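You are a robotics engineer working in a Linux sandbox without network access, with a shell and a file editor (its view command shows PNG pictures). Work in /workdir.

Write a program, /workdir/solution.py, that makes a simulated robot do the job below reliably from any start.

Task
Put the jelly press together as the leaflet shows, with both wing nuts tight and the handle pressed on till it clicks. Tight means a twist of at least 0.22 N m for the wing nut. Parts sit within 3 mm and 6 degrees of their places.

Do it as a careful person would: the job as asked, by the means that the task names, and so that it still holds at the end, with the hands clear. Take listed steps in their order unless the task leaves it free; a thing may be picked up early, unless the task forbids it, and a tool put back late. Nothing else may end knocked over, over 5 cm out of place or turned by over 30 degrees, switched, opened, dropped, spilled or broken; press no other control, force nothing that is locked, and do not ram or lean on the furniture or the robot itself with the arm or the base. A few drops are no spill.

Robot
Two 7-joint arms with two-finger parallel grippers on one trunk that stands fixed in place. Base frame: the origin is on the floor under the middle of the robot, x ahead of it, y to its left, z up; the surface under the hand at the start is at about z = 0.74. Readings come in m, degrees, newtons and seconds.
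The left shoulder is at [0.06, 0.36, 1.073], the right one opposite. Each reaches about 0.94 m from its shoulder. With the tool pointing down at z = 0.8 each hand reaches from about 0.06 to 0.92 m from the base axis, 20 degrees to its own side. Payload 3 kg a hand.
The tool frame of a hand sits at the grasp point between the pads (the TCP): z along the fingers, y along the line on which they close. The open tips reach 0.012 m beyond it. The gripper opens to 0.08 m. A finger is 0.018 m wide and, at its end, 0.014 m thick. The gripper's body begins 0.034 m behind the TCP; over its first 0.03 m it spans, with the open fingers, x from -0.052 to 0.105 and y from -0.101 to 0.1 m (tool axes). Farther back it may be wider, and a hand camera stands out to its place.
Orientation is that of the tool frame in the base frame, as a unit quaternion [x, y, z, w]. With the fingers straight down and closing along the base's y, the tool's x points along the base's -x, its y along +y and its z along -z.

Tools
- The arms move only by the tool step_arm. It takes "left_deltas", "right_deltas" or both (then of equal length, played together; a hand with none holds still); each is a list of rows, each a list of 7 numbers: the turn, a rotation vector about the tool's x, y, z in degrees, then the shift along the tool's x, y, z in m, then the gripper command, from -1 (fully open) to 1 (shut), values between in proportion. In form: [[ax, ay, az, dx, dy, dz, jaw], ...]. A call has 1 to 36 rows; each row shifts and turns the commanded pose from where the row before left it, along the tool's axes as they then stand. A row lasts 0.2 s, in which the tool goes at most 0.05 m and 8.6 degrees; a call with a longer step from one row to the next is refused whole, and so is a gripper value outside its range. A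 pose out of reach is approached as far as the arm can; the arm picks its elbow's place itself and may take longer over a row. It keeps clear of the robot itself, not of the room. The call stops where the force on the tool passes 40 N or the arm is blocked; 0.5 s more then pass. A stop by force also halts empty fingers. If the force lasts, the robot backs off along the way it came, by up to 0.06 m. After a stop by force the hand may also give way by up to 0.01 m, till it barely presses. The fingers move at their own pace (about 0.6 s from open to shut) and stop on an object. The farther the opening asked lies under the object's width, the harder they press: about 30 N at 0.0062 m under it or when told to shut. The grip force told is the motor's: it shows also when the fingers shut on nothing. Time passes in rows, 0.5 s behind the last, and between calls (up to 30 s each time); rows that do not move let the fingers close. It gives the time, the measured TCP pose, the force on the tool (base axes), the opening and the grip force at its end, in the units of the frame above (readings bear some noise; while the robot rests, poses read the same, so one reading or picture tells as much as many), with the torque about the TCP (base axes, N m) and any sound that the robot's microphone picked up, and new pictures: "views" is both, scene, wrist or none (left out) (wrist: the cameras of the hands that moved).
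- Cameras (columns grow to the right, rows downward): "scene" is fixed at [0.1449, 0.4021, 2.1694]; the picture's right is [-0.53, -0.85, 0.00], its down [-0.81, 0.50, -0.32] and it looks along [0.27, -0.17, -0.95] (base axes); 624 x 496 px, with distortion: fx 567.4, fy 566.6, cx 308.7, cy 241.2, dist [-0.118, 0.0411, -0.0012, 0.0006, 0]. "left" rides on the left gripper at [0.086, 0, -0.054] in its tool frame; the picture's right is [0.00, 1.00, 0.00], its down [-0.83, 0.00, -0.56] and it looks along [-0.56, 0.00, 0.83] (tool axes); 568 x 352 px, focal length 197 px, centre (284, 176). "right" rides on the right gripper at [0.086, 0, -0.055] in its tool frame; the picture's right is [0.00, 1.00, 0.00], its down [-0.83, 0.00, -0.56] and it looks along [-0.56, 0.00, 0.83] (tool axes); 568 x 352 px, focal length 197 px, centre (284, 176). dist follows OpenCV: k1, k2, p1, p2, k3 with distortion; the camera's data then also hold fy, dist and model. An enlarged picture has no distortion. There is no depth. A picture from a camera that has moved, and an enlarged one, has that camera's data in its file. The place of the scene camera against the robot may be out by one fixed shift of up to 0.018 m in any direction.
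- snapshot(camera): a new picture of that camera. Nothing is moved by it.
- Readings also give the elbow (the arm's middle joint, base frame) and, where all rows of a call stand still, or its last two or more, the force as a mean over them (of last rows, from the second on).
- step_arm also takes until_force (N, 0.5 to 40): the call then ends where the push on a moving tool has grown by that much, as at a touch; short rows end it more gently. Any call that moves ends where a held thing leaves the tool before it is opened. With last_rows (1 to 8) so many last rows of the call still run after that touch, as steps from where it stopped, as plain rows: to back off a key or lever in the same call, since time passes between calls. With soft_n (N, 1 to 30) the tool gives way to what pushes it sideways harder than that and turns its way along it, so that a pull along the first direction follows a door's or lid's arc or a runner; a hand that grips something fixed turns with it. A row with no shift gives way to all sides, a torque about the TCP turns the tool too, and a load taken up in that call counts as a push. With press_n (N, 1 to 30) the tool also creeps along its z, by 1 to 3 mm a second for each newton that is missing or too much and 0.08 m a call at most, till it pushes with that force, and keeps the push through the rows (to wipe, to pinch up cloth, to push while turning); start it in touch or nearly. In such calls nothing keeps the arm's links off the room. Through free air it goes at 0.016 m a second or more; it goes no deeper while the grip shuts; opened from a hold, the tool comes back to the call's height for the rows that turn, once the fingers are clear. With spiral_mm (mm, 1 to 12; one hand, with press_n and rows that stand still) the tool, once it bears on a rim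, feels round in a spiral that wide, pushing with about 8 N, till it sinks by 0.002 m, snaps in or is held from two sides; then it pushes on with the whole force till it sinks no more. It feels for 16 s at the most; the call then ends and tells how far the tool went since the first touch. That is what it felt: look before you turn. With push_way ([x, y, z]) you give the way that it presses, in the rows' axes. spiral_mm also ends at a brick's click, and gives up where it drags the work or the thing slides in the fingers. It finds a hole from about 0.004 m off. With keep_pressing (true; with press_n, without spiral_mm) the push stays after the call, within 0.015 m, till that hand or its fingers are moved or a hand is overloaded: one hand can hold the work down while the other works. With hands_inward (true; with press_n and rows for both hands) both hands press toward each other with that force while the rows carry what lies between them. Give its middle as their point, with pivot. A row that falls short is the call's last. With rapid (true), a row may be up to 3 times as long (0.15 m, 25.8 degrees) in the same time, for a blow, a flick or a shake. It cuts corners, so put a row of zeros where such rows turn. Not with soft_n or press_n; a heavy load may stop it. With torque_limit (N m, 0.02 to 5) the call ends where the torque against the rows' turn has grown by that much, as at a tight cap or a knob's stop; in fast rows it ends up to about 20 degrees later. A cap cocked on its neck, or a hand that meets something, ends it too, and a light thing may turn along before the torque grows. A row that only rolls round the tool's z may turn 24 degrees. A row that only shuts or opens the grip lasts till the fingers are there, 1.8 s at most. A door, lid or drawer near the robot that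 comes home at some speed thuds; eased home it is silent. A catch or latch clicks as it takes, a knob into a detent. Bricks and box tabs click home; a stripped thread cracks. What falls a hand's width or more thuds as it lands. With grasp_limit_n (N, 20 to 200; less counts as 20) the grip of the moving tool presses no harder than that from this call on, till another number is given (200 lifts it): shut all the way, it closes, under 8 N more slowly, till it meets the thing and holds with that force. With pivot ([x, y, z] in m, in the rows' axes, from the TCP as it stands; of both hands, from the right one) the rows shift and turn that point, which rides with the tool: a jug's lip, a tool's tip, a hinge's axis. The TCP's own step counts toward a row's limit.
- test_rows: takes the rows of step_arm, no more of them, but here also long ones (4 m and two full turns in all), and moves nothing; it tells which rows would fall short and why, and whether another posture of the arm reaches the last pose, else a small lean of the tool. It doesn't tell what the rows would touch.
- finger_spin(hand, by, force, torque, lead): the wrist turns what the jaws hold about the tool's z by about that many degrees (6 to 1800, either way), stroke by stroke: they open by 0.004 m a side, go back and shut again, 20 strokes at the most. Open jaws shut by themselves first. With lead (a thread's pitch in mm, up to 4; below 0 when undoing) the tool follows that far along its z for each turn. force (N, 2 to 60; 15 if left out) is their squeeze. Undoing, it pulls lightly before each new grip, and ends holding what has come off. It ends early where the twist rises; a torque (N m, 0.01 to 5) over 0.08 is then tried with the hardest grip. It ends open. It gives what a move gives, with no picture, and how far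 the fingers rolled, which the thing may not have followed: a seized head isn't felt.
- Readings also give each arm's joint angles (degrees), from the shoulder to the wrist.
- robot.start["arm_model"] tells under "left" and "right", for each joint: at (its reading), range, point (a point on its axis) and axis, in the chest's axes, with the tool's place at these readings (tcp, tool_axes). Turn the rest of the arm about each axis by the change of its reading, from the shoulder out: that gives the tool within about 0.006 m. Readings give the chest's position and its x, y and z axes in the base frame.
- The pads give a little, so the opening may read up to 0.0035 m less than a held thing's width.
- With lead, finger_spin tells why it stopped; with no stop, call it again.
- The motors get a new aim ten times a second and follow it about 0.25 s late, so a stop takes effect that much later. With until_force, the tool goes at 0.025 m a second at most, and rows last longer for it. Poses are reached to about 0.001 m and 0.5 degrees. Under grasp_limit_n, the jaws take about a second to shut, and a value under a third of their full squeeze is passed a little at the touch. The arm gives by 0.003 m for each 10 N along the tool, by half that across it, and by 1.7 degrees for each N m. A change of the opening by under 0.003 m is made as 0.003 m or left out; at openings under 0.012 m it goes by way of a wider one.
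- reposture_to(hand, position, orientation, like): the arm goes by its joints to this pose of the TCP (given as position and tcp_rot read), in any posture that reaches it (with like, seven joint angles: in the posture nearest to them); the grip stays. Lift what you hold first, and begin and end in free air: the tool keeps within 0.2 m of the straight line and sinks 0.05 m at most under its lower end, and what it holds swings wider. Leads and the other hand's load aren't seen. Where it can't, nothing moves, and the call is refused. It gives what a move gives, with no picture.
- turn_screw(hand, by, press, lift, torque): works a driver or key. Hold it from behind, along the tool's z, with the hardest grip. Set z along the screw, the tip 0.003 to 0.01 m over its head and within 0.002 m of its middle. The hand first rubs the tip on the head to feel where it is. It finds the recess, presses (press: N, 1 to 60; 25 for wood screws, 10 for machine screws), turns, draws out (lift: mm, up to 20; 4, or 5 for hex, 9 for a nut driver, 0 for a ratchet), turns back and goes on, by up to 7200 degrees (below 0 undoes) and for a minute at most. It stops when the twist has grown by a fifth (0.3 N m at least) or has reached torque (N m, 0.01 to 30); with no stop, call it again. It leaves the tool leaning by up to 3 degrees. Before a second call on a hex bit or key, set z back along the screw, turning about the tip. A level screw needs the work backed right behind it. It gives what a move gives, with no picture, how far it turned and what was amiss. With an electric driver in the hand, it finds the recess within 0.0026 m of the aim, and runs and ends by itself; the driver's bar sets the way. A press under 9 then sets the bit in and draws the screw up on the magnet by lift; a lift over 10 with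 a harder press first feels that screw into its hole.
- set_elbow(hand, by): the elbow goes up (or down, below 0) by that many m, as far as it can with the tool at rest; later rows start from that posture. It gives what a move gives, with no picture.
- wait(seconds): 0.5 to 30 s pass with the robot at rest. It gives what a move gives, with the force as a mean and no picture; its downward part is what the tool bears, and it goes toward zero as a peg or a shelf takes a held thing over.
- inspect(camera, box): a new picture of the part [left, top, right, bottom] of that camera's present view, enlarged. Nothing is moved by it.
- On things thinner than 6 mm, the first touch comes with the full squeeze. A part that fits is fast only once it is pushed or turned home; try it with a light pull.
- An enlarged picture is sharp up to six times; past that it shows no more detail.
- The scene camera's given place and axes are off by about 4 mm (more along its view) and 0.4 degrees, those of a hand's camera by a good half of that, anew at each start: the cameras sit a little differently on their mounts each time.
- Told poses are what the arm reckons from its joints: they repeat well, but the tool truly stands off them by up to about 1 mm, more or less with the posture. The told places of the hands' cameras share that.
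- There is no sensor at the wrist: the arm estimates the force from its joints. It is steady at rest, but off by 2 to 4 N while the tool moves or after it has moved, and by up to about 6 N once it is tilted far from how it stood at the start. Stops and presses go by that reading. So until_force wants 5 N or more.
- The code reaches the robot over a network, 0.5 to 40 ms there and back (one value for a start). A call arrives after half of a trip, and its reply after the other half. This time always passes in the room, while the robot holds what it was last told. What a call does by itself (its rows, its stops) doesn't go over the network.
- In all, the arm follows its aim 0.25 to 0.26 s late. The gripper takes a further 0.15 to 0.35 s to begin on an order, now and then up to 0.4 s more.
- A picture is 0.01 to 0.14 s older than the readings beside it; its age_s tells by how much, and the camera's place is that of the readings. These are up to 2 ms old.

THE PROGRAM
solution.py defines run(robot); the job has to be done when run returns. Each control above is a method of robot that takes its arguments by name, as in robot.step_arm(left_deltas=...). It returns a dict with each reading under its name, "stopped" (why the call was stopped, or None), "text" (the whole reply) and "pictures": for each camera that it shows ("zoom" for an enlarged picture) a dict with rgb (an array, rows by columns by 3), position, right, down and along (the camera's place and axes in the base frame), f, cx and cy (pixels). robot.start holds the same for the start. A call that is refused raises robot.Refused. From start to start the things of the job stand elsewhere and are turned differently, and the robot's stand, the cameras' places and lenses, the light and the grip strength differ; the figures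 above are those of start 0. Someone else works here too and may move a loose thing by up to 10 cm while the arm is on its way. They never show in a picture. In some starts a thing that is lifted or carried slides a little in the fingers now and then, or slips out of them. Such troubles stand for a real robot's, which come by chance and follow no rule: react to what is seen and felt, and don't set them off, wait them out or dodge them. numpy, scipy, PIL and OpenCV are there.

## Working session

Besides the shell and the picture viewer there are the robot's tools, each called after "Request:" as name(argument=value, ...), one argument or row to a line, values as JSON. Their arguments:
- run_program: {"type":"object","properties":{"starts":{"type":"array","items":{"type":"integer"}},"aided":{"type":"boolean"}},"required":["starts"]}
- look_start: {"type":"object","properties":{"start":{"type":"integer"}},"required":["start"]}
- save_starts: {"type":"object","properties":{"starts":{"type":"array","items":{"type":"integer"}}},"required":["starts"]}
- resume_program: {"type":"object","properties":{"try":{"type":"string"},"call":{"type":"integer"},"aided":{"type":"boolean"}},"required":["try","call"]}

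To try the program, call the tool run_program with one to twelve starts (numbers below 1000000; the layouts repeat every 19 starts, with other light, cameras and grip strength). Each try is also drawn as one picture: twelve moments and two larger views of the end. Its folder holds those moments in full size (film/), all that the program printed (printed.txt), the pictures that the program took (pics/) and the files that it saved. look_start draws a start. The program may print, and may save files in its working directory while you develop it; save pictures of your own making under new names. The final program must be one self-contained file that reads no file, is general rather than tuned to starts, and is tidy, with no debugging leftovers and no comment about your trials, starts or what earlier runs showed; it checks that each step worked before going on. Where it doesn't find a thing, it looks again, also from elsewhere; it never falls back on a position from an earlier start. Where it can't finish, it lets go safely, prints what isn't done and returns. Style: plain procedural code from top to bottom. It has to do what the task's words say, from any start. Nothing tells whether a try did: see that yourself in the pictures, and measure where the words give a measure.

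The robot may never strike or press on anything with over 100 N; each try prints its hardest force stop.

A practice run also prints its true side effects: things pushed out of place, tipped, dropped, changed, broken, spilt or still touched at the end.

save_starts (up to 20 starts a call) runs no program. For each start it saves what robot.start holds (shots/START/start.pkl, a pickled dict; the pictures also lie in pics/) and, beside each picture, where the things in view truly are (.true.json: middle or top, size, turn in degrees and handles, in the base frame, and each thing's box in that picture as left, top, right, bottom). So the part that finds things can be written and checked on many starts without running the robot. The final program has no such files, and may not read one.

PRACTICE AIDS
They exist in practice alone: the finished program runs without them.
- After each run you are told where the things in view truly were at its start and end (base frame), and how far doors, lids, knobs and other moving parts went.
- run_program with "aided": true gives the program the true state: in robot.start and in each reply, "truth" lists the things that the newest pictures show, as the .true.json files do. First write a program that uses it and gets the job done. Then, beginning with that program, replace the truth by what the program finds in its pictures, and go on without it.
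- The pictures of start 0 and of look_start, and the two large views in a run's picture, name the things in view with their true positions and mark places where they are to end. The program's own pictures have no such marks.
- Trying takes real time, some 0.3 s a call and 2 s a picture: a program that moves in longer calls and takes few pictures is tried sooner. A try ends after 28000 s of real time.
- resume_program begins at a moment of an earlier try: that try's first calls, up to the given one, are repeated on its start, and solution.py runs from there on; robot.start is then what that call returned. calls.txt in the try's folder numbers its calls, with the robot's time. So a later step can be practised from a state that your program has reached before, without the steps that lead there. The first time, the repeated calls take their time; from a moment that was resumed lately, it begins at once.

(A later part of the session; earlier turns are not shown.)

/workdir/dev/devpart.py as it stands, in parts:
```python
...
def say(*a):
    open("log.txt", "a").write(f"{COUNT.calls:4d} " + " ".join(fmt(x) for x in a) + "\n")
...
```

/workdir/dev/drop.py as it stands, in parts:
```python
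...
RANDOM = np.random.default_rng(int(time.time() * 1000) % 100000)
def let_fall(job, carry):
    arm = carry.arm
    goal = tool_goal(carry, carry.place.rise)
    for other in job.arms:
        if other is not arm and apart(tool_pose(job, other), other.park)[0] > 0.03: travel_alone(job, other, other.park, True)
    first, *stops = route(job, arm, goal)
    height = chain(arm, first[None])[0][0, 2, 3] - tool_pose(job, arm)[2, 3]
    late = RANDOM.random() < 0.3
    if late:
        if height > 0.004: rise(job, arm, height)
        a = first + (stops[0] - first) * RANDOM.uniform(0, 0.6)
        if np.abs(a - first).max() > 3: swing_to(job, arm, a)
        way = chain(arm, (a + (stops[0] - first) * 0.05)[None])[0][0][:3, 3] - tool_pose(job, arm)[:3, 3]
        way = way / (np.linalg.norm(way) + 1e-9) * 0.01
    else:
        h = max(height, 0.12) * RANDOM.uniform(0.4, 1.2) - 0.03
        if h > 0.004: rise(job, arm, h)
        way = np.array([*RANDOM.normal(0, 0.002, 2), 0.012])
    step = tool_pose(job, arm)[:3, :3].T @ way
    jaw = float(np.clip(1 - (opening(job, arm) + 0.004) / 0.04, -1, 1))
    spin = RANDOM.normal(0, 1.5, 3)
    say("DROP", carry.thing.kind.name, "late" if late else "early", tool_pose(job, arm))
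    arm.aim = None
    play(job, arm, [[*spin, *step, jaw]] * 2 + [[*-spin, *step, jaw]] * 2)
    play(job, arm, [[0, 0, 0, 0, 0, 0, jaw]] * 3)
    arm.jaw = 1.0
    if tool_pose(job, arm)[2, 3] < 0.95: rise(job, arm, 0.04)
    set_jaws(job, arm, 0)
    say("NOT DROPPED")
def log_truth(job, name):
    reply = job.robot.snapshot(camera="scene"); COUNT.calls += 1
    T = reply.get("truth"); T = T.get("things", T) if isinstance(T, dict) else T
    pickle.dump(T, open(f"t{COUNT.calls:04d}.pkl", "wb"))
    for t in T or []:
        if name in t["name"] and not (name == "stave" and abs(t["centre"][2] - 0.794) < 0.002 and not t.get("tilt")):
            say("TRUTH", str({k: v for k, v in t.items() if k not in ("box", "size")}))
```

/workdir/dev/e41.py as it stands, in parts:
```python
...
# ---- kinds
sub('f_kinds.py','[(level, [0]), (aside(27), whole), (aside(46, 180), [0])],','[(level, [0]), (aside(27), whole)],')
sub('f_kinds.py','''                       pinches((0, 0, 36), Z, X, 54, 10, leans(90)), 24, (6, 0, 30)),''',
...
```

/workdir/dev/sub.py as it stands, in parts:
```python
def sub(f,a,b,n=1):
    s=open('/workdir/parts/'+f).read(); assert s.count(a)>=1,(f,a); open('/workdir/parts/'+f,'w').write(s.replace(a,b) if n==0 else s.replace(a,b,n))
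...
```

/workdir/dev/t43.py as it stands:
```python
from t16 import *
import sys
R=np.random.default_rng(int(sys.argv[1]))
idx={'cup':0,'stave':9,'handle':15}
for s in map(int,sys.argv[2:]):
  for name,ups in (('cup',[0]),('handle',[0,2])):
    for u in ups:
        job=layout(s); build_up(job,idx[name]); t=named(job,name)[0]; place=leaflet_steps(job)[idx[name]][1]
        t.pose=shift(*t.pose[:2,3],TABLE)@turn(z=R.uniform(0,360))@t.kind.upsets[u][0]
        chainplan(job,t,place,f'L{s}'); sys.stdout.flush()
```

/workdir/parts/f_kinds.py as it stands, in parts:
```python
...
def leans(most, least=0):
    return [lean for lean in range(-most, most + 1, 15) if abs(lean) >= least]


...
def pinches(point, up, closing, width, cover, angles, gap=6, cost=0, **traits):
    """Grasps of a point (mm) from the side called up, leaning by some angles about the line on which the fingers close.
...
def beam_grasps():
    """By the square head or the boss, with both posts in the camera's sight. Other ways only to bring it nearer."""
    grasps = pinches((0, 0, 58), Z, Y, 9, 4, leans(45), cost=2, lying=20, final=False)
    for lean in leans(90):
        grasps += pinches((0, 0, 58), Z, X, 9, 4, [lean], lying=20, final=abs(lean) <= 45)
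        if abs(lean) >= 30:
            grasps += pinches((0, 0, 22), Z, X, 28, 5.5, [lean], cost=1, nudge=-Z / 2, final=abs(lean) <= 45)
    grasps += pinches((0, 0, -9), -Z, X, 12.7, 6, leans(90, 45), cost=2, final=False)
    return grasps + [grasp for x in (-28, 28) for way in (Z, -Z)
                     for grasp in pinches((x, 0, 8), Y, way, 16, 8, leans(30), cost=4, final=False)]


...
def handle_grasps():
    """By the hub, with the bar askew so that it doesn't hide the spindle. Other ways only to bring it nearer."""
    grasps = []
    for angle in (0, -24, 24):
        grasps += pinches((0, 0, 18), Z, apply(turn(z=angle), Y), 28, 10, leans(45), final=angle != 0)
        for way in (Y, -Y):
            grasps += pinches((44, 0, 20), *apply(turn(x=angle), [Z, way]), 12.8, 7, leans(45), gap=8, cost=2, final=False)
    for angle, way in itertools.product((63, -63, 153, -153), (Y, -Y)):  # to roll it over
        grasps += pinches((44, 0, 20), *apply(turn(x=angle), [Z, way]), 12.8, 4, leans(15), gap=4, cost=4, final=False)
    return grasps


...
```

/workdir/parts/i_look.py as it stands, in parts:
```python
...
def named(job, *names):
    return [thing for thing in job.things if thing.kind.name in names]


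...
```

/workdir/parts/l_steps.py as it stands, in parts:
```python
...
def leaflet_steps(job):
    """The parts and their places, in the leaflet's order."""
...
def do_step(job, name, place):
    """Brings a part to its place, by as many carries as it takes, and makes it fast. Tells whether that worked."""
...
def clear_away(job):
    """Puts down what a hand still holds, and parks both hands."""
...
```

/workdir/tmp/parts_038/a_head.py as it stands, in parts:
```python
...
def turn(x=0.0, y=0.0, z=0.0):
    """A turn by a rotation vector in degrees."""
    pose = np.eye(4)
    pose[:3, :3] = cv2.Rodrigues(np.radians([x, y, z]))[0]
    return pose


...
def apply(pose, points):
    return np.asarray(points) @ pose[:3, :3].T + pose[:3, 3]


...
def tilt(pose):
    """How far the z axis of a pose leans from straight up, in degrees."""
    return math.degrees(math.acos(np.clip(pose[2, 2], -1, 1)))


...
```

```bash
cd /workdir/dev; python - <<'E'
from sub import *
sub('f_kinds.py','''    for angle, way in itertools.product((63, -63, 153, -153), (Y, -Y)):  # to roll it over
        grasps += pinches((44, 0, 20), *apply(turn(x=angle), [Z, way]), 12.8, 4, leans(15), gap=4, cost=4, final=False)
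    return grasps
''','''    for angle, way in itertools.product((63, -63), (Y, -Y)):
        grasps += pinches((44, 0, 20), *apply(turn(x=angle), [Z, way]), 12.8, 4, leans(15), gap=4, cost=4, final=False)
    return grasps + pinches((0, 0, 5), -Z, X, 28, 6, leans(90), cost=2, final=False)
''')
sub('f_kinds.py','''Other ways only to bring it nearer."""
    grasps = []
    for angle in (0, -24, 24):''','''Other ways to bring it nearer or roll it over."""
    grasps = []
    for angle in (0, -24, 24):''')
s=open('drop.py').read().replace('RANDOM.normal(0, 0.002, 2)','RANDOM.normal(0, 0.0007, 2)').replace('RANDOM.normal(0, 1.5, 3)','RANDOM.normal(0, 1.0, 3)')
open('drop.py','w').write(s)
open('dropflow.py','w').write('''

DROPS = {"cup": 1, "pan": RANDOM.integers(2), "stave": 3, "hoop": 1, "ram": 1, "beam": 1, "nut": 2, "handle": 2}
real_put = put
def put(job, carry):
    name = carry.thing.kind.name
    left = len([t for t in named(job, name) if t.host is not named(job, "base")[0]])
    again = getattr(carry.thing, "dropped", 0)
    if DROPS[name] and (not again or name == "handle" and tilt(carry.thing.pose) < 20) and RANDOM.random() < DROPS[name] / left:
        DROPS[name] -= 1; carry.thing.dropped = 1
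        try: let_fall(job, carry)
        finally: log_truth(job, name)
    return real_put(job, carry)
def tighten(job, nut, place): pass
def assemble(job):
    missed = []
    for name, place in leaflet_steps(job):
        if not do_step(job, name, place):
            missed.append(name); say("FAILED", name); clear_away(job)
            for t in named(job, name):
                if not t.host and not t.found and name == "stave": t.fell = t.glimpse = t.pose = None
    clear_away(job)
    print("Not done: " + ", ".join(missed) if missed else "All done.")
''')
E
(OMP_NUM_THREADS=1 timeout 500 python t43.py 1 0 2 2>&1 | grep -A3 "t180]$" | cut -c1-170 > ../tmp/o0.txt  &) ; OMP_NUM_THREADS=1 timeout 500 python t43.py 2 3 4 2>&1 | grep -A3 "t180]$" | cut -c1-170 > ../tmp/o1.txt; sleep 10; cat ../tmp/o0.txt ../tmp/o1.txt | grep -A3 handle; cd ..; python build.py dev/drop.py dev/dropflow.py; grep -n "redo" -r parts dev/*.py | cut -c1-120
```

```text
== L3 handle [0.6053 -0.3315 0.7540 h107 t90]
--
== L3 handle [0.6053 -0.3315 0.7680 h-67 t180]
   cost 35.7 right w28 open40 gc2.6 from [0.6053 -0.3315 0.7719 h-157 t150] to [0.5327 0.3271 0.7677 h-123 t155] thing [0.5340 0.3300 0.7654 h150 t126] 3s
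   cost 19.5 left w13 open21 gc4.0 from [0.5088 0.3718 0.7668 h150 t152] to [0.4900 0.3381 0.7710 h180 t153] thing [0.5340 0.3300 0.7477 h180 t36] 3s
   cost 1.0 left w28 open40 gc0.1 from [0.5340 0.3300 0.7619 h-156 t165] to [0.6493 -0.0023 1.0108 h112 t165] thing [0.6493 -0.0023 0.9889 h-92 t0] 0s
--
== L4 handle [0.8239 -0.1420 0.7540 h-144 t90]
--
== L4 handle [0.8239 -0.1420 0.7680 h-98 t180]
   cost 35.3 right w28 open40 gc2.1 from [0.8239 -0.1420 0.7709 h172 t165] to [0.5458 -0.4656 0.7671 h-96 t140] thing [0.5460 -0.4680 0.7654 h-180 t126] 4s
   cost 20.0 right w13 open21 gc4.0 from [0.5887 -0.4916 0.7668 h-180 t152] to [0.5800 -0.4970 0.7710 h150 t153] thing [0.5460 -0.4680 0.7477 h-30 t36] 3s
   cost 1.2 right w28 open40 gc0.1 from [0.5460 -0.4680 0.7619 h174 t165] to [0.6016 0.0808 1.0107 h-64 t165] thing [0.6016 0.0808 0.9888 h92 t0] 0s
2026 lines
parts/l_steps.py:113:    steps = [step for k, step in enumerate(steps) if not fitted(job, *step) or k == getattr(job, "r
```

Request:
run_program(
  starts=[14,15,17,18,5,6,1,2,3,8,10,11],
  aided=true,
)

```text
start 14: the program ran to its end; ended at 1611 s after 908 calls; force stops 0; side effects: none; picture: runs/039_start14/film.png
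truly, at the start (base frame, m): press base middle [0.477, 0.081, 0.852], turned 176.0 degrees; juice cup middle [0.309, 0.283, 0.763], turned 79.0 degrees; juice pan middle [0.483, 0.52, 0.752], turned -40.0 degrees; oak stave middle [0.336, -0.092, 0.794], turned -7.0 degrees; oak stave middle [0.328, -0.153, 0.794], turned -7.0 degrees; oak stave middle [0.321, -0.215, 0.794], turned -7.0 degrees; oak stave middle [0.314, -0.276, 0.794], turned -7.0 degrees; oak stave middle [0.395, -0.099, 0.794], turned -7.0 degrees; oak stave middle [0.388, -0.16, 0.794], turned -7.0 degrees; oak stave middle [0.38, -0.222, 0.794], turned -7.0 degrees; oak stave middle [0.373, -0.283, 0.794], turned -7.0 degrees; basket hoop middle [0.525, -0.133, 0.748], turned 18.0 degrees; press ram middle [0.689, 0.52, 0.788], turned 99.0 degrees; cross beam middle [0.565, -0.393, 0.757], turned 42.0 degrees; wing nut middle [0.593, 0.324, 0.749], turned -89.0 degrees; wing nut middle [0.683, -0.177, 0.749], turned -133.0 degrees
truly, at the end (base frame, m): press base middle [0.476, 0.082, 0.852], turned 175.0 degrees; juice cup middle [0.483, 0.163, 0.774], turned 163.0 degrees; juice pan middle [0.474, 0.058, 0.816], turned 176.0 degrees; oak stave middle [0.519, 0.042, 0.856], turned 176.0 degrees; oak stave middle [0.437, 0.015, 0.856], turned 41.0 degrees; oak stave middle [0.442, 0.081, 0.856], turned 131.0 degrees; oak stave middle [0.469, -0.001, 0.857], turned 86.0 degrees; oak stave middle [0.426, 0.049, 0.856], turned -4.0 degrees; oak stave middle [0.477, 0.092, 0.856], turned -94.0 degrees; oak stave middle [0.503, 0.009, 0.856], turned -50.0 degrees; oak stave middle [0.508, 0.075, 0.856], turned 41.0 degrees; basket hoop middle [0.472, 0.045, 0.892], turned -4.0 degrees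; press ram middle [0.472, 0.044, 0.868], turned 110.0 degrees; cross beam middle [0.472, 0.046, 0.962], turned 175.0 degrees; wing nut middle [0.378, 0.054, 0.972], turned -119.0 degrees; wing nut middle [0.567, 0.037, 0.972], turned 73.0 degrees
Looking again: the cup slipped out of the fingers.
Looking again: the pan slipped out of the fingers.
Looking again: the stave slipped out of the fingers.
Looking again: the stave slipped out of the fingers.
Looking again: the hoop slipped out of the fingers.
Looking again: the ram slipped out of the fingers.
Looking again: the beam slipped out of the fingers.
Looking again: the nut isn't between the fingers.
Looking again: the nut slipped out of the fingers.
Looking again: the nut slipped out of the fingers.
Looking again: the handle slipped out of the fingers.
Looking again: the handle slipped out of the fingers.
All done.

start 15: the program ran to its end; ended at 3008 s after 1594 calls; force stops 0; side effects: none; picture: runs/039_start15/film.png
truly, at the start (base frame, m): press base middle [0.557, -0.006, 0.852], turned 5.0 degrees; juice cup middle [0.523, 0.394, 0.763], turned -166.0 degrees; juice pan middle [0.677, 0.255, 0.752], turned 175.0 degrees; oak stave middle [0.425, -0.22, 0.794], turned 13.0 degrees; oak stave middle [0.439, -0.28, 0.794], turned 13.0 degrees; oak stave middle [0.453, -0.341, 0.794], turned 13.0 degrees; oak stave middle [0.467, -0.401, 0.794], turned 13.0 degrees; oak stave middle [0.484, -0.206, 0.794], turned 13.0 degrees; oak stave middle [0.498, -0.267, 0.794], turned 13.0 degrees; oak stave middle [0.511, -0.327, 0.794], turned 13.0 degrees; oak stave middle [0.525, -0.388, 0.794], turned 13.0 degrees; basket hoop middle [0.623, -0.215, 0.748], turned -90.0 degrees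; press ram middle [0.649, 0.464, 0.788], turned 60.0 degrees; cross beam middle [0.567, -0.493, 0.781], turned -180.0 degrees; wing nut middle [0.547, 0.233, 0.749], turned -123.0 degrees; wing nut middle [0.695, -0.356, 0.749], turned -173.0 degrees
truly, at the end (base frame, m): press base middle [0.557, -0.006, 0.852], turned 5.0 degrees; juice cup middle [0.564, -0.086, 0.774], turned -160.0 degrees; juice pan middle [0.555, 0.018, 0.816], turned 5.0 degrees; oak stave middle [0.558, -0.015, 0.856], turned -85.0 degrees; oak stave middle [0.584, 0.068, 0.856], turned 50.0 degrees; oak stave middle [0.601, 0.036, 0.856], turned -175.0 degrees; oak stave middle [0.507, 0.028, 0.856], turned 5.0 degrees; oak stave middle [0.59, 0.002, 0.856], turned -40.0 degrees; oak stave middle [0.55, 0.079, 0.856], turned -85.0 degrees; oak stave middle [0.524, -0.004, 0.856], turned 50.0 degrees; oak stave middle [0.518, 0.062, 0.856], turned 140.0 degrees; basket hoop middle [0.554, 0.032, 0.892], turned -174.0 degrees; press ram middle [0.554, 0.033, 0.868], turned -51.0 degrees; cross beam middle [0.553, 0.031, 0.962], turned 5.0 degrees; wing nut middle [0.459, 0.022, 0.972], turned 60.0 degrees; press handle middle [0.553, 0.031, 1.004], turned -175.0 degrees
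Looking again: the cup slipped out of the fingers.
Looking again: the stave slipped out of the fingers.
Looking again: the stave isn't where it was.
Looking again: the stave slipped out of the fingers.
Looking again: the stave slipped out of the fingers.
Looking again: the stave slipped out of the fingers.
Looking again: the fingers missed the stave.
Looking again: the fingers missed the stave.
Looking again: the fingers missed the stave.
Looking again: the fingers missed the stave.
Looking again: the fingers missed the stave.
Looking again: the fingers missed the stave.
Looking again: the fingers missed the stave.
Looking again: the fingers missed the stave.
Looking again: the hoop slipped out of the fingers.
Looking again: the ram slipped out of the fingers.
Looking again: the beam slipped out of the fingers.
Looking again: the nut slipped out of the fingers.
Looking again: the nut slipped out of the fingers.
Looking again: the right hand didn't get through.
Looking again: the nut slipped out of the fingers.
Looking again: the left arm was stopped on its way.
Looking again: the nut slipped out of the fingers.
Looking again: the nut isn't in sight.
Looking again: the nut isn't in sight.
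Looking again: the nut isn't in sight.
Looking again: the handle slipped out of the fingers.
Looking again: the handle slipped out of the fingers.
Not done: nut

start 17: the program ran to its end; ended at 2841 s after 1414 calls; force stops 0; side effects: press stave3 on the floor; picture: runs/039_start17/film.png
truly, at the start (base frame, m): press base middle [0.513, 0.002, 0.852], turned -89.0 degrees; juice cup middle [0.357, 0.456, 0.763], turned -105.0 degrees; juice pan middle [0.566, 0.226, 0.752], turned -99.0 degrees; oak stave middle [0.31, -0.179, 0.794], turned 1.0 degrees; oak stave middle [0.311, -0.241, 0.794], turned 1.0 degrees; oak stave middle [0.313, -0.303, 0.794], turned 1.0 degrees; oak stave middle [0.314, -0.365, 0.794], turned 1.0 degrees; oak stave middle [0.37, -0.178, 0.794], turned 1.0 degrees; oak stave middle [0.371, -0.24, 0.794], turned 1.0 degrees; oak stave middle [0.373, -0.302, 0.794], turned 1.0 degrees; oak stave middle [0.374, -0.363, 0.794], turned 1.0 degrees; basket hoop middle [0.526, -0.246, 0.748], turned -59.0 degrees; press ram middle [0.57, 0.449, 0.788], turned -52.0 degrees; cross beam middle [0.732, -0.538, 0.757], turned -163.0 degrees; wing nut middle [0.396, 0.168, 0.749], turned 101.0 degrees; wing nut middle [0.703, -0.069, 0.749], turned 108.0 degrees
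truly, at the end (base frame, m): press base middle [0.514, 0.002, 0.852], turned -90.0 degrees; juice cup middle [0.432, 0.001, 0.774], turned 31.0 degrees; juice pan middle [0.536, 0.002, 0.816], turned -89.0 degrees; oak stave middle [0.516, 0.035, 0.856], turned -44.0 degrees; oak stave middle [0.583, 0.036, 0.856], turned -134.0 degrees; oak stave middle [0.549, 0.049, 0.856], turned -89.0 degrees; oak stave middle [0.517, -0.031, 0.856], turned 46.0 degrees; oak stave middle [0.597, 0.003, 0.856], turned 1.0 degrees; oak stave middle [0.583, -0.031, 0.856], turned 136.0 degrees; oak stave middle [0.55, -0.045, 0.856], turned 91.0 degrees; basket hoop middle [0.55, 0.002, 0.892], turned -90.0 degrees; press ram middle [0.551, 0.003, 0.868], turned -164.0 degrees; cross beam middle [0.55, 0.002, 0.962], turned 90.0 degrees; wing nut middle [0.549, 0.097, 0.972], turned 68.0 degrees; wing nut middle [0.551, -0.093, 0.972], turned -139.0 degrees; press handle middle [0.55, 0.002, 1.004], turned -89.0 degrees
Looking again: the cup slipped out of the fingers.
Looking again: the stave slipped out of the fingers.
Looking again: the stave slipped out of the fingers.
Looking again: the stave isn't in the rack.
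Looking again: the stave slipped out of the fingers.
Looking again: no hand can bring the stave to its place.
Looking again: no hand can bring the stave to its place.
Looking again: no hand can bring the stave to its place.
Looking again: the stave isn't where it was.
Looking again: the stave isn't where it was.
Looking again: the fingers missed the stave.
Looking again: the stave isn't where it was.
Looking again: the stave isn't where it was.
Looking again: the stave isn't between the fingers.
Looking again: the stave isn't where it was.
Looking again: the stave isn't between the fingers.
Looking again: the stave isn't between the fingers.
Looking again: the hoop slipped out of the fingers.
Looking again: the hoop slipped out of the fingers.
Looking again: the ram slipped out of the fingers.
Looking again: the beam slipped out of the fingers.
Looking again: the nut slipped out of the fingers.
Looking again: the nut slipped out of the fingers.
Looking again: no hand can bring the nut to its place.
Looking again: the handle slipped out of the fingers.
Looking again: the handle slipped out of the fingers.
Not done: stave

start 18: the program ran to its end; ended at 4342 s after 2102 calls; force stops 3, the hardest at 43 N; side effects: none; picture: runs/039_start18/film.png
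truly, at the start (base frame, m): press base middle [0.63, 0.001, 0.852], turned 177.0 degrees; juice cup middle [0.8, 0.164, 0.763], turned -4.0 degrees; juice pan middle [0.543, 0.274, 0.752], turned 109.0 degrees; oak stave middle [0.511, -0.186, 0.794], turned -1.0 degrees; oak stave middle [0.511, -0.248, 0.794], turned -1.0 degrees; oak stave middle [0.51, -0.31, 0.794], turned -1.0 degrees; oak stave middle [0.51, -0.372, 0.794], turned -1.0 degrees; oak stave middle [0.571, -0.187, 0.794], turned -1.0 degrees; oak stave middle [0.571, -0.249, 0.794], turned -1.0 degrees; oak stave middle [0.57, -0.311, 0.794], turned -1.0 degrees; oak stave middle [0.57, -0.373, 0.794], turned -1.0 degrees; basket hoop middle [0.731, -0.241, 0.748], turned -112.0 degrees; press ram middle [0.648, 0.48, 0.788], turned 95.0 degrees; cross beam middle [0.664, -0.529, 0.781], turned 160.0 degrees; wing nut middle [0.762, 0.263, 0.749], turned -133.0 degrees; wing nut middle [0.701, -0.39, 0.749], turned 5.0 degrees
truly, at the end (base frame, m): press base middle [0.63, 0.001, 0.852], turned 177.0 degrees; juice cup middle [0.634, 0.083, 0.774], turned 14.0 degrees; juice pan middle [0.629, -0.022, 0.816], turned 177.0 degrees; oak stave middle [0.626, -0.082, 0.856], turned -93.0 degrees; oak stave middle [0.664, -0.004, 0.856], turned 42.0 degrees; oak stave middle [0.597, 0.0, 0.856], turned 132.0 degrees; oak stave middle [0.582, -0.033, 0.856], turned -3.0 degrees; oak stave middle [0.628, -0.019, 0.827], turned 85.0 degrees; oak stave middle [0.66, -0.07, 0.856], turned -48.0 degrees; oak stave middle [0.593, -0.067, 0.856], turned -138.0 degrees; oak stave middle [0.676, -0.037, 0.856], turned 177.0 degrees; basket hoop middle [0.629, -0.035, 0.892], turned -138.0 degrees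; press ram middle [0.739, -0.24, 0.788], turned 27.0 degrees; cross beam middle [0.627, -0.035, 0.962], turned -3.0 degrees; wing nut middle [0.723, -0.04, 0.972], turned 47.0 degrees; wing nut middle [0.533, -0.03, 0.972], turned 49.0 degrees
Looking again: the cup slipped out of the fingers.
Looking again: the pan slipped out of the fingers.
Looking again: the stave slipped out of the fingers.
Looking again: the stave slipped out of the fingers.
Looking again: the stave slipped out of the fingers.
Looking again: the stave isn't in the rack.
Looking again: the stave slipped out of the fingers.
Looking again: no hand can bring the stave to its place.
Looking again: no hand can bring the stave to its place.
Looking again: no hand can bring the stave to its place.
Looking again: no hand can bring the stave to its place.
Looking again: no hand can bring the stave to its place.
Looking again: no hand can bring the stave to its place.
Looking again: no hand can bring the stave to its place.
Looking again: no hand can bring the stave to its place.
Looking again: no hand can bring the stave to its place.
Looking again: no hand can bring the stave to its place.
Looking again: no hand can bring the stave to its place.
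Looking again: no hand can bring the stave to its place.
Looking again: the hoop slipped out of the fingers.
Looking again: the ram slipped out of the fingers.
Looking again: the ram doesn't go in.
Looking again: the ram doesn't go in.
Looking again: the ram doesn't go in.
Looking again: the ram doesn't go in.
Looking again: the ram slipped out of the fingers.
Looking again: the ram doesn't go in.
Looking again: the ram doesn't go in.
Looking again: the ram doesn't go in.
Looking again: the ram doesn't go in.
Looking again: the ram doesn't go in.
Looking again: the ram doesn't go in.
Looking again: the beam slipped out of the fingers.
Looking again: the nut slipped out of the fingers.
Looking again: the nut slipped out of the fingers.
Looking again: the nut slipped out of the fingers.
Looking again: the right hand didn't get through.
Looking again: the nut slipped out of the fingers.
Looking again: the handle slipped out of the fingers.
Looking again: the handle slipped out of the fingers.
Looking again: the handle hasn't clicked home.
Looking again: the handle doesn't show in its seat.
Not done: stave, ram

start 5: the program ran to its end; ended at 2321 s after 1259 calls; force stops 0; side effects: press cup was dropped, not set down; press pan was dropped, not set down; press ram was dropped, not set down; press hoop was dropped, not set down; picture: runs/039_start5/film.png
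truly, at the start (base frame, m): press base middle [0.562, 0.144, 0.852], turned -84.0 degrees; juice cup middle [0.761, 0.242, 0.763], turned 160.0 degrees; juice pan middle [0.685, 0.434, 0.752], turned -88.0 degrees; oak stave middle [0.469, -0.051, 0.794], turned 0.0 degrees; oak stave middle [0.47, -0.113, 0.794], turned 0.0 degrees; oak stave middle [0.47, -0.175, 0.794], turned 0.0 degrees; oak stave middle [0.47, -0.237, 0.794], turned 0.0 degrees; oak stave middle [0.529, -0.051, 0.794], turned 0.0 degrees; oak stave middle [0.53, -0.113, 0.794], turned 0.0 degrees; oak stave middle [0.53, -0.175, 0.794], turned 0.0 degrees; oak stave middle [0.53, -0.237, 0.794], turned 0.0 degrees; basket hoop middle [0.64, -0.108, 0.748], turned 173.0 degrees; press ram middle [0.432, 0.354, 0.788], turned -91.0 degrees; cross beam middle [0.518, -0.35, 0.781], turned -177.0 degrees; wing nut middle [0.836, 0.558, 0.749], turned 24.0 degrees; wing nut middle [0.772, -0.024, 0.749], turned 143.0 degrees
truly, at the end (base frame, m): press base middle [0.562, 0.145, 0.852], turned -83.0 degrees; juice cup middle [0.481, 0.135, 0.774], turned 82.0 degrees; juice pan middle [0.584, 0.148, 0.816], turned -83.0 degrees; oak stave middle [0.551, 0.144, 0.856], turned -173.0 degrees; oak stave middle [0.627, 0.186, 0.856], turned 52.0 degrees; oak stave middle [0.603, 0.103, 0.856], turned 97.0 degrees; oak stave middle [0.592, 0.196, 0.856], turned 97.0 degrees; oak stave middle [0.568, 0.112, 0.856], turned 51.0 degrees; oak stave middle [0.644, 0.155, 0.856], turned 7.0 degrees; oak stave middle [0.634, 0.12, 0.856], turned -38.0 degrees; oak stave middle [0.56, 0.178, 0.856], turned 141.0 degrees; basket hoop middle [0.597, 0.149, 0.892], turned -129.0 degrees; press ram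 middle [0.598, 0.15, 0.868], turned -103.0 degrees; cross beam middle [0.598, 0.149, 0.962], turned 97.0 degrees; wing nut middle [0.586, 0.244, 0.972], turned -86.0 degrees; wing nut middle [0.61, 0.055, 0.972], turned 63.0 degrees
Looking again: the cup slipped out of the fingers.
Looking again: the pan slipped out of the fingers.
Looking again: the stave slipped out of the fingers.
Looking again: the stave slipped out of the fingers.
Looking again: the stave slipped out of the fingers.
Looking again: the right hand didn't get through.
Looking again: the fingers missed the stave.
Looking again: the stave slipped out of the fingers.
Looking again: the hoop slipped out of the fingers.
Looking again: the ram slipped out of the fingers.
Looking again: the beam slipped out of the fingers.
Looking again: the nut slipped out of the fingers.
Looking again: the nut slipped out of the fingers.
Looking again: the right hand didn't get through.
Looking again: the nut slipped out of the fingers.
Looking again: the nut isn't between the fingers.
Looking again: the handle slipped out of the fingers.
Looking again: the handle slipped out of the fingers.
Looking again: the handle slipped out of the fingers.
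All done.

start 6: the program ran to its end; ended at 2365 s after 1301 calls; force stops 0; side effects: none; picture: runs/039_start6/film.png
truly, at the start (base frame, m): press base middle [0.571, 0.089, 0.852], turned -95.0 degrees; juice cup middle [0.409, 0.3, 0.763], turned 64.0 degrees; juice pan middle [0.58, 0.343, 0.752], turned -107.0 degrees; oak stave middle [0.385, -0.12, 0.794], turned 1.0 degrees; oak stave middle [0.386, -0.182, 0.794], turned 1.0 degrees; oak stave middle [0.386, -0.244, 0.794], turned 1.0 degrees; oak stave middle [0.387, -0.306, 0.794], turned 1.0 degrees; oak stave middle [0.445, -0.119, 0.794], turned 1.0 degrees; oak stave middle [0.446, -0.181, 0.794], turned 1.0 degrees; oak stave middle [0.446, -0.243, 0.794], turned 1.0 degrees; oak stave middle [0.447, -0.305, 0.794], turned 1.0 degrees; basket hoop middle [0.562, -0.12, 0.748], turned -81.0 degrees; press ram middle [0.555, 0.526, 0.788], turned -163.0 degrees; cross beam middle [0.845, -0.169, 0.786], turned -3.0 degrees; wing nut middle [0.726, 0.413, 0.749], turned 10.0 degrees; wing nut middle [0.599, -0.274, 0.749], turned -51.0 degrees
truly, at the end (base frame, m): press base middle [0.571, 0.088, 0.852], turned -95.0 degrees; juice cup middle [0.49, 0.096, 0.774], turned -36.0 degrees; juice pan middle [0.594, 0.087, 0.816], turned -95.0 degrees; oak stave middle [0.577, 0.122, 0.856], turned 130.0 degrees; oak stave middle [0.637, 0.05, 0.856], turned -50.0 degrees; oak stave middle [0.603, 0.039, 0.856], turned 85.0 degrees; oak stave middle [0.611, 0.133, 0.856], turned -95.0 degrees; oak stave middle [0.571, 0.056, 0.856], turned 40.0 degrees; oak stave middle [0.643, 0.116, 0.856], turned 40.0 degrees; oak stave middle [0.56, 0.09, 0.856], turned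 175.0 degrees; oak stave middle [0.654, 0.082, 0.856], turned -5.0 degrees; basket hoop middle [0.607, 0.086, 0.892], turned -95.0 degrees; press ram middle [0.607, 0.087, 0.868], turned 90.0 degrees; cross beam middle [0.608, 0.085, 0.962], turned 85.0 degrees; wing nut middle [0.599, -0.009, 0.972], turned -122.0 degrees; wing nut middle [0.615, 0.18, 0.972], turned -93.0 degrees
Looking again: the cup slipped out of the fingers.
Looking again: the stave slipped out of the fingers.
Looking again: the stave slipped out of the fingers.
Looking again: the hoop slipped out of the fingers.
Looking again: the ram slipped out of the fingers.
Looking again: the beam slipped out of the fingers.
Looking again: the nut slipped out of the fingers.
Looking again: the nut slipped out of the fingers.
Looking again: the handle slipped out of the fingers.
Looking again: the handle isn't between the fingers.
Looking again: the handle isn't between the fingers.
Looking again: the handle isn't between the fingers.
Looking again: the handle slipped out of the fingers.
Looking again: the handle isn't between the fingers.
Looking again: the handle isn't where it was.
Looking again: the handle isn't between the fingers.
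Not done: handle

start 1: the program ran to its end; ended at 2021 s after 1116 calls; force stops 0; side effects: none; picture: runs/039_start1/film.png
truly, at the start (base frame, m): press base middle [0.652, 0.0, 0.852], turned -90.0 degrees; juice cup middle [0.481, 0.051, 0.763], turned 46.0 degrees; juice pan middle [0.717, 0.27, 0.752], turned 155.0 degrees; oak stave middle [0.488, -0.168, 0.794], turned -2.0 degrees; oak stave middle [0.486, -0.23, 0.794], turned -2.0 degrees; oak stave middle [0.484, -0.292, 0.794], turned -2.0 degrees; oak stave middle [0.481, -0.354, 0.794], turned -2.0 degrees; oak stave middle [0.548, -0.17, 0.794], turned -2.0 degrees; oak stave middle [0.546, -0.232, 0.794], turned -2.0 degrees; oak stave middle [0.543, -0.294, 0.794], turned -2.0 degrees; oak stave middle [0.541, -0.356, 0.794], turned -2.0 degrees; basket hoop middle [0.679, -0.209, 0.748], turned -85.0 degrees; press ram middle [0.546, 0.275, 0.788], turned -159.0 degrees; cross beam middle [0.747, -0.475, 0.781], turned -169.0 degrees; wing nut middle [0.73, 0.462, 0.749], turned 149.0 degrees; wing nut middle [0.752, -0.329, 0.749], turned -134.0 degrees
truly, at the end (base frame, m): press base middle [0.652, 0.002, 0.852], turned -91.0 degrees; juice cup middle [0.571, 0.003, 0.774], turned 62.0 degrees; juice pan middle [0.675, 0.002, 0.816], turned -91.0 degrees; oak stave middle [0.69, 0.048, 0.856], turned -91.0 degrees; oak stave middle [0.723, 0.034, 0.856], turned 43.0 degrees; oak stave middle [0.655, -0.031, 0.856], turned 44.0 degrees; oak stave middle [0.736, 0.0, 0.856], turned 179.0 degrees; oak stave middle [0.721, -0.032, 0.856], turned -46.0 degrees; oak stave middle [0.688, -0.045, 0.856], turned 89.0 degrees; oak stave middle [0.642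, 0.003, 0.856], turned -1.0 degrees; oak stave middle [0.656, 0.036, 0.856], turned 134.0 degrees; basket hoop middle [0.688, 0.002, 0.892], turned 179.0 degrees; press ram middle [0.689, 0.002, 0.868], turned 116.0 degrees; cross beam middle [0.689, 0.001, 0.962], turned 89.0 degrees; wing nut middle [0.687, -0.094, 0.972], turned 48.0 degrees; wing nut middle [0.69, 0.096, 0.972], turned -95.0 degrees
Looking again: the cup slipped out of the fingers.
Looking again: the stave slipped out of the fingers.
Looking again: the stave slipped out of the fingers.
Looking again: the stave isn't where it was.
Looking again: the stave isn't where it was.
Looking again: the stave isn't where it was.
Looking again: the stave isn't where it was.
Looking again: the stave isn't where it was.
Looking again: the hoop slipped out of the fingers.
Looking again: the hoop slipped out of the fingers.
Looking again: the ram slipped out of the fingers.
Looking again: the beam slipped out of the fingers.
Looking again: the nut slipped out of the fingers.
Looking again: the handle slipped out of the fingers.
Looking again: the handle slipped out of the fingers.
Looking again: the handle isn't between the fingers.
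All done.

start 2: the program ran to its end; ended at 2513 s after 1371 calls; force stops 0; side effects: none; picture: runs/039_start2/film.png
truly, at the start (base frame, m): press base middle [0.604, 0.183, 0.852], turned 1.0 degrees; juice cup middle [0.422, 0.246, 0.763], turned -16.0 degrees; juice pan middle [0.542, 0.465, 0.752], turned -13.0 degrees; oak stave middle [0.37, -0.036, 0.794], turned 11.0 degrees; oak stave middle [0.382, -0.097, 0.794], turned 11.0 degrees; oak stave middle [0.394, -0.157, 0.794], turned 11.0 degrees; oak stave middle [0.405, -0.218, 0.794], turned 11.0 degrees; oak stave middle [0.429, -0.024, 0.794], turned 11.0 degrees; oak stave middle [0.441, -0.085, 0.794], turned 11.0 degrees; oak stave middle [0.452, -0.146, 0.794], turned 11.0 degrees; oak stave middle [0.464, -0.207, 0.794], turned 11.0 degrees; basket hoop middle [0.574, -0.111, 0.748], turned -98.0 degrees; press ram middle [0.384, 0.449, 0.788], turned -7.0 degrees; cross beam middle [0.73, -0.219, 0.781], turned 96.0 degrees; wing nut middle [0.712, 0.407, 0.749], turned -29.0 degrees; wing nut middle [0.344, -0.317, 0.749], turned 120.0 degrees
truly, at the end (base frame, m): press base middle [0.604, 0.183, 0.852], turned 1.0 degrees; juice cup middle [0.605, 0.102, 0.774], turned -86.0 degrees; juice pan middle [0.604, 0.205, 0.816], turned 0.0 degrees; oak stave middle [0.603, 0.265, 0.856], turned 90.0 degrees; oak stave middle [0.637, 0.252, 0.856], turned 45.0 degrees; oak stave middle [0.557, 0.218, 0.856], turned -180.0 degrees; oak stave middle [0.57, 0.252, 0.856], turned -45.0 degrees; oak stave middle [0.637, 0.185, 0.856], turned 135.0 degrees; oak stave middle [0.571, 0.185, 0.856], turned 45.0 degrees; oak stave middle [0.604, 0.172, 0.856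], turned -90.0 degrees; oak stave middle [0.651, 0.219, 0.856], turned 180.0 degrees; basket hoop middle [0.604, 0.218, 0.892], turned -135.0 degrees; press ram middle [0.604, 0.218, 0.868], turned 7.0 degrees; cross beam middle [0.604, 0.219, 0.962], turned -179.0 degrees; wing nut middle [0.699, 0.22, 0.972], turned 92.0 degrees; wing nut middle [0.509, 0.218, 0.972], turned 91.0 degrees
Looking again: the cup slipped out of the fingers.
Looking again: the stave slipped out of the fingers.
Looking again: the stave slipped out of the fingers.
Looking again: the hoop slipped out of the fingers.
Looking again: the stave doesn't go in.
Looking again: the ram slipped out of the fingers.
Looking again: the beam slipped out of the fingers.
Looking again: the nut slipped out of the fingers.
Looking again: the nut slipped out of the fingers.
Looking again: the handle slipped out of the fingers.
Looking again: the handle slipped out of the fingers.
Looking again: the fingers missed the handle.
Looking again: the handle isn't between the fingers.
Looking again: the handle isn't between the fingers.
Looking again: the handle isn't between the fingers.
Looking again: the handle isn't between the fingers.
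Looking again: the handle isn't between the fingers.
Looking again: the handle isn't between the fingers.
Not done: handle

start 3: the program ran to its end; ended at 4007 s after 1836 calls; force stops 0; side effects: none; picture: runs/039_start3/film.png
truly, at the start (base frame, m): press base middle [0.614, 0.0, 0.852], turned -92.0 degrees; juice cup middle [0.51, 0.267, 0.763], turned -128.0 degrees; juice pan middle [0.671, 0.234, 0.752], turned -90.0 degrees; oak stave middle [0.426, -0.218, 0.794], turned -1.0 degrees; oak stave middle [0.425, -0.28, 0.794], turned -1.0 degrees; oak stave middle [0.424, -0.342, 0.794], turned -1.0 degrees; oak stave middle [0.423, -0.404, 0.794], turned -1.0 degrees; oak stave middle [0.486, -0.219, 0.794], turned -1.0 degrees; oak stave middle [0.485, -0.281, 0.794], turned -1.0 degrees; oak stave middle [0.484, -0.343, 0.794], turned -1.0 degrees; oak stave middle [0.483, -0.405, 0.794], turned -1.0 degrees; basket hoop middle [0.64, -0.206, 0.748], turned -93.0 degrees; press ram middle [0.657, 0.432, 0.788], turned 97.0 degrees; cross beam middle [0.633, -0.488, 0.781], turned 9.0 degrees; wing nut middle [0.606, 0.504, 0.749], turned -1.0 degrees; wing nut middle [0.795, -0.061, 0.749], turned -95.0 degrees
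truly, at the end (base frame, m): press base middle [0.614, 0.0, 0.852], turned -92.0 degrees; juice cup middle [0.532, 0.004, 0.774], turned -121.0 degrees; juice pan middle [0.636, -0.001, 0.816], turned -92.0 degrees; oak stave middle [0.602, 0.0, 0.857], turned 178.0 degrees; oak stave middle [0.696, -0.004, 0.856], turned -2.0 degrees; oak stave middle [0.617, 0.033, 0.856], turned 133.0 degrees; oak stave middle [0.614, -0.033, 0.856], turned 43.0 degrees; oak stave middle [0.651, 0.045, 0.856], turned -92.0 degrees; oak stave middle [0.647, -0.049, 0.856], turned 88.0 degrees; basket hoop middle [0.649, -0.002, 0.892], turned -3.0 degrees; press ram middle [0.648, -0.001, 0.868], turned 127.0 degrees; cross beam middle [0.65, -0.001, 0.962], turned -92.0 degrees; wing nut middle [0.517, 0.234, 0.751], turned 92.0 degrees; wing nut middle [0.783, -0.063, 0.749], turned -88.0 degrees; press handle middle [0.544, 0.379, 0.754], turned -9.0 degrees
Looking again: the cup slipped out of the fingers.
Looking again: the pan slipped out of the fingers.
Looking again: the stave slipped out of the fingers.
Looking again: the stave slipped out of the fingers.
Looking again: the fingers missed the stave.
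Looking again: the hoop slipped out of the fingers.
Looking again: the ram slipped out of the fingers.
Looking again: the beam slipped out of the fingers.
Looking again: the nut slipped out of the fingers.
Looking again: the nut isn't between the fingers.
Looking again: the nut isn't between the fingers.
Looking again: the nut isn't between the fingers.
Looking again: the nut isn't between the fingers.
Looking again: the nut slipped out of the fingers.
Looking again: no hand can bring the nut to its place.
Looking again: no hand can bring the nut to its place.
Looking again: no hand can bring the nut to its place.
Looking again: the nut isn't between the fingers.
Looking again: the nut isn't between the fingers.
Looking again: the handle slipped out of the fingers.
Looking again: the handle slipped out of the fingers.
Looking again: the fingers missed the handle.
Looking again: the handle isn't between the fingers.
Looking again: the handle isn't between the fingers.
Looking again: the handle isn't between the fingers.
Looking again: the handle isn't between the fingers.
Looking again: the handle isn't between the fingers.
Looking again: the handle isn't between the fingers.
Looking again: the handle isn't between the fingers.
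Not done: nut, nut, handle

start 8: the program ran to its end; ended at 2203 s after 1164 calls; force stops 0; side effects: none; picture: runs/039_start8/film.png
truly, at the start (base frame, m): press base middle [0.566, 0.077, 0.852], turned 104.0 degrees; juice cup middle [0.731, 0.298, 0.763], turned 170.0 degrees; juice pan middle [0.567, 0.337, 0.752], turned 176.0 degrees; oak stave middle [0.456, -0.193, 0.794], turned -1.0 degrees; oak stave middle [0.455, -0.255, 0.794], turned -1.0 degrees; oak stave middle [0.454, -0.317, 0.794], turned -1.0 degrees; oak stave middle [0.453, -0.379, 0.794], turned -1.0 degrees; oak stave middle [0.516, -0.194, 0.794], turned -1.0 degrees; oak stave middle [0.515, -0.256, 0.794], turned -1.0 degrees; oak stave middle [0.514, -0.318, 0.794], turned -1.0 degrees; oak stave middle [0.513, -0.38, 0.794], turned -1.0 degrees; basket hoop middle [0.676, -0.142, 0.748], turned -94.0 degrees; press ram middle [0.49, 0.515, 0.788], turned -15.0 degrees; cross beam middle [0.804, -0.434, 0.757], turned -161.0 degrees; wing nut middle [0.614, 0.54, 0.749], turned 7.0 degrees; wing nut middle [0.794, -0.074, 0.749], turned -69.0 degrees
truly, at the end (base frame, m): press base middle [0.566, 0.077, 0.852], turned 104.0 degrees; juice cup middle [0.644, 0.098, 0.774], turned -130.0 degrees; juice pan middle [0.544, 0.072, 0.816], turned 104.0 degrees; oak stave middle [0.486, 0.058, 0.857], turned -166.0 degrees; oak stave middle [0.49, 0.093, 0.856], turned -30.0 degrees; oak stave middle [0.52, 0.115, 0.856], turned 105.0 degrees; oak stave middle [0.572, 0.045, 0.856], turned -31.0 degrees; oak stave middle [0.555, 0.11, 0.856], turned 59.0 degrees; oak stave middle [0.507, 0.029, 0.856], turned -121.0 degrees; oak stave middle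 [0.543, 0.024, 0.856], turned 104.0 degrees; oak stave middle [0.577, 0.081, 0.856], turned -166.0 degrees; basket hoop middle [0.531, 0.069, 0.892], turned -76.0 degrees; press ram middle [0.532, 0.068, 0.868], turned -12.0 degrees; cross beam middle [0.53, 0.068, 0.962], turned 104.0 degrees; wing nut middle [0.507, 0.16, 0.972], turned -98.0 degrees; wing nut middle [0.554, -0.024, 0.972], turned 55.0 degrees
Looking again: the cup slipped out of the fingers.
Looking again: the stave slipped out of the fingers.
Looking again: the stave slipped out of the fingers.
Looking again: the stave slipped out of the fingers.
Looking again: the fingers missed the stave.
Looking again: the fingers missed the stave.
Looking again: the fingers missed the stave.
Looking again: the hoop slipped out of the fingers.
Looking again: the ram slipped out of the fingers.
Looking again: the beam slipped out of the fingers.
Looking again: the nut slipped out of the fingers.
Looking again: the nut slipped out of the fingers.
Looking again: the handle slipped out of the fingers.
Looking again: the handle slipped out of the fingers.
All done.

start 10: the program ran to its end; ended at 2451 s after 1306 calls; force stops 0; side effects: press hoop was dropped, not set down; press ram was dropped, not set down; press pan was dropped, not set down; press cup was dropped, not set down; picture: runs/039_start10/film.png
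truly, at the start (base frame, m): press base middle [0.541, 0.05, 0.852], turned -80.0 degrees; juice cup middle [0.377, 0.344, 0.763], turned 8.0 degrees; juice pan middle [0.55, 0.326, 0.752], turned -173.0 degrees; oak stave middle [0.37, -0.142, 0.794], turned -1.0 degrees; oak stave middle [0.369, -0.204, 0.794], turned -1.0 degrees; oak stave middle [0.368, -0.266, 0.794], turned -1.0 degrees; oak stave middle [0.368, -0.328, 0.794], turned -1.0 degrees; oak stave middle [0.43, -0.143, 0.794], turned -1.0 degrees; oak stave middle [0.429, -0.205, 0.794], turned -1.0 degrees; oak stave middle [0.428, -0.267, 0.794], turned -1.0 degrees; oak stave middle [0.428, -0.329, 0.794], turned -1.0 degrees; basket hoop middle [0.537, -0.189, 0.748], turned -114.0 degrees; press ram middle [0.627, 0.515, 0.788], turned 42.0 degrees; cross beam middle [0.53, -0.501, 0.757], turned -161.0 degrees; wing nut middle [0.378, 0.26, 0.749], turned -99.0 degrees; wing nut middle [0.526, -0.301, 0.749], turned -56.0 degrees
truly, at the end (base frame, m): press base middle [0.542, 0.048, 0.852], turned -78.0 degrees; juice cup middle [0.463, 0.032, 0.774], turned -175.0 degrees; juice pan middle [0.564, 0.053, 0.816], turned -78.0 degrees; oak stave middle [0.624, 0.065, 0.856], turned 11.0 degrees; oak stave middle [0.617, 0.03, 0.856], turned -34.0 degrees; oak stave middle [0.538, 0.082, 0.856], turned 147.0 degrees; oak stave middle [0.532, 0.046, 0.856], turned -169.0 degrees; oak stave middle [0.552, 0.017, 0.856], turned 56.0 degrees; oak stave middle [0.604, 0.095, 0.856], turned 56.0 degrees; oak stave middle [0.568, 0.102, 0.856], turned -78.0 degrees; oak stave middle [0.587, 0.01, 0.856], turned 102.0 degrees; basket hoop middle [0.578, 0.056, 0.892], turned -78.0 degrees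; press ram middle [0.655, 0.37, 0.766], turned 0.0 degrees; cross beam middle [0.578, 0.055, 0.962], turned -78.0 degrees; wing nut middle [0.559, 0.149, 0.972], turned 74.0 degrees; wing nut middle [0.597, -0.037, 0.972], turned -134.0 degrees
Looking again: the cup slipped out of the fingers.
Looking again: the pan slipped out of the fingers.
Looking again: the pan slipped out of the fingers.
Looking again: the stave slipped out of the fingers.
Looking again: the stave slipped out of the fingers.
Looking again: the hoop slipped out of the fingers.
Looking again: the ram slipped out of the fingers.
Looking again: no hand can bring the ram to its place.
Looking again: no hand can bring the ram to its place.
Looking again: no hand can bring the ram to its place.
Looking again: no hand can bring the ram to its place.
Looking again: no hand can bring the ram to its place.
Looking again: no hand can bring the ram to its place.
Looking again: no hand can bring the ram to its place.
Looking again: no hand can bring the ram to its place.
Looking again: no hand can bring the ram to its place.
Looking again: no hand can bring the ram to its place.
Looking again: no hand can bring the ram to its place.
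Looking again: the beam slipped out of the fingers.
Looking again: the nut slipped out of the fingers.
Looking again: the nut slipped out of the fingers.
Looking again: the right hand didn't get through.
Looking again: the nut slipped out of the fingers.
Looking again: the handle slipped out of the fingers.
Looking again: the handle slipped out of the fingers.
Looking again: the fingers missed the handle.
Looking again: the handle isn't between the fingers.
Looking again: the handle isn't between the fingers.
Not done: ram

start 11: the program ran to its end; ended at 3648 s after 1788 calls; force stops 0; side effects: press beam was dropped, not set down; press pan was dropped, not set down; press cup was dropped, not set down; press ram was dropped, not set down; picture: runs/039_start11/film.png
truly, at the start (base frame, m): press base middle [0.572, 0.166, 0.852], turned -179.0 degrees; juice cup middle [0.595, 0.48, 0.763], turned 80.0 degrees; juice pan middle [0.771, 0.415, 0.752], turned 86.0 degrees; oak stave middle [0.515, -0.001, 0.794], turned 4.0 degrees; oak stave middle [0.519, -0.063, 0.794], turned 4.0 degrees; oak stave middle [0.523, -0.125, 0.794], turned 4.0 degrees; oak stave middle [0.527, -0.187, 0.794], turned 4.0 degrees; oak stave middle [0.575, 0.003, 0.794], turned 4.0 degrees; oak stave middle [0.579, -0.059, 0.794], turned 4.0 degrees; oak stave middle [0.583, -0.121, 0.794], turned 4.0 degrees; oak stave middle [0.587, -0.183, 0.794], turned 4.0 degrees; basket hoop middle [0.711, -0.092, 0.748], turned -169.0 degrees; press ram middle [0.502, 0.381, 0.788], turned 98.0 degrees; cross beam middle [0.623, -0.201, 0.757], turned 17.0 degrees; wing nut middle [0.459, 0.483, 0.749], turned -27.0 degrees; wing nut middle [0.65, -0.389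, 0.749], turned -8.0 degrees
truly, at the end (base frame, m): press base middle [0.572, 0.166, 0.852], turned -179.0 degrees; juice cup middle [0.57, 0.247, 0.774], turned 64.0 degrees; juice pan middle [0.573, 0.143, 0.816], turned -179.0 degrees; oak stave middle [0.574, 0.083, 0.856], turned 91.0 degrees; oak stave middle [0.541, 0.096, 0.856], turned 46.0 degrees; oak stave middle [0.606, 0.163, 0.856], turned -134.0 degrees; oak stave middle [0.526, 0.129, 0.856], turned 2.0 degrees; oak stave middle [0.624, 0.038, 0.756], turned -178.0 degrees; oak stave middle [0.539, 0.162, 0.856], turned 136.0 degrees; oak stave middle [0.607, 0.097, 0.856], turned -44.0 degrees; oak stave middle [0.62, 0.13, 0.856], turned -179.0 degrees; basket hoop middle [0.573, 0.129, 0.892], turned -179.0 degrees; press ram middle [0.574, 0.129, 0.868], turned 111.0 degrees; cross beam middle [0.573, 0.129, 0.962], turned 1.0 degrees; wing nut middle [0.667, 0.131, 0.972], turned -91.0 degrees; wing nut middle [0.477, 0.128, 0.972], turned 70.0 degrees
Looking again: the cup slipped out of the fingers.
Looking again: the pan slipped out of the fingers.
Looking again: the stave slipped out of the fingers.
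Looking again: the stave slipped out of the fingers.
Looking again: the stave slipped out of the fingers.
Looking again: no hand can bring the stave to its place.
Looking again: no hand can bring the stave to its place.
Looking again: no hand can bring the stave to its place.
Looking again: no hand can bring the stave to its place.
Looking again: no hand can bring the stave to its place.
Looking again: no hand can bring the stave to its place.
Looking again: no hand can bring the stave to its place.
Looking again: no hand can bring the stave to its place.
Looking again: no hand can bring the stave to its place.
Looking again: no hand can bring the stave to its place.
Looking again: no hand can bring the stave to its place.
Looking again: the hoop slipped out of the fingers.
Looking again: the ram slipped out of the fingers.
Looking again: the beam slipped out of the fingers.
Looking again: the nut slipped out of the fingers.
Looking again: the nut slipped out of the fingers.
Looking again: the right hand didn't get through.
Looking again: the nut slipped out of the fingers.
Looking again: the nut isn't between the fingers.
Looking again: the nut isn't between the fingers.
Looking again: the nut isn't between the fingers.
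Looking again: the handle slipped out of the fingers.
Looking again: the handle slipped out of the fingers.
Looking again: the handle isn't where it was.
Looking again: the handle slipped out of the fingers.
Looking again: the handle isn't between the fingers.
Looking again: the handle isn't where it was.
Looking again: the handle isn't between the fingers.
Looking again: the handle isn't between the fingers.
Looking again: the handle isn't between the fingers.
Not done: stave, handle
```

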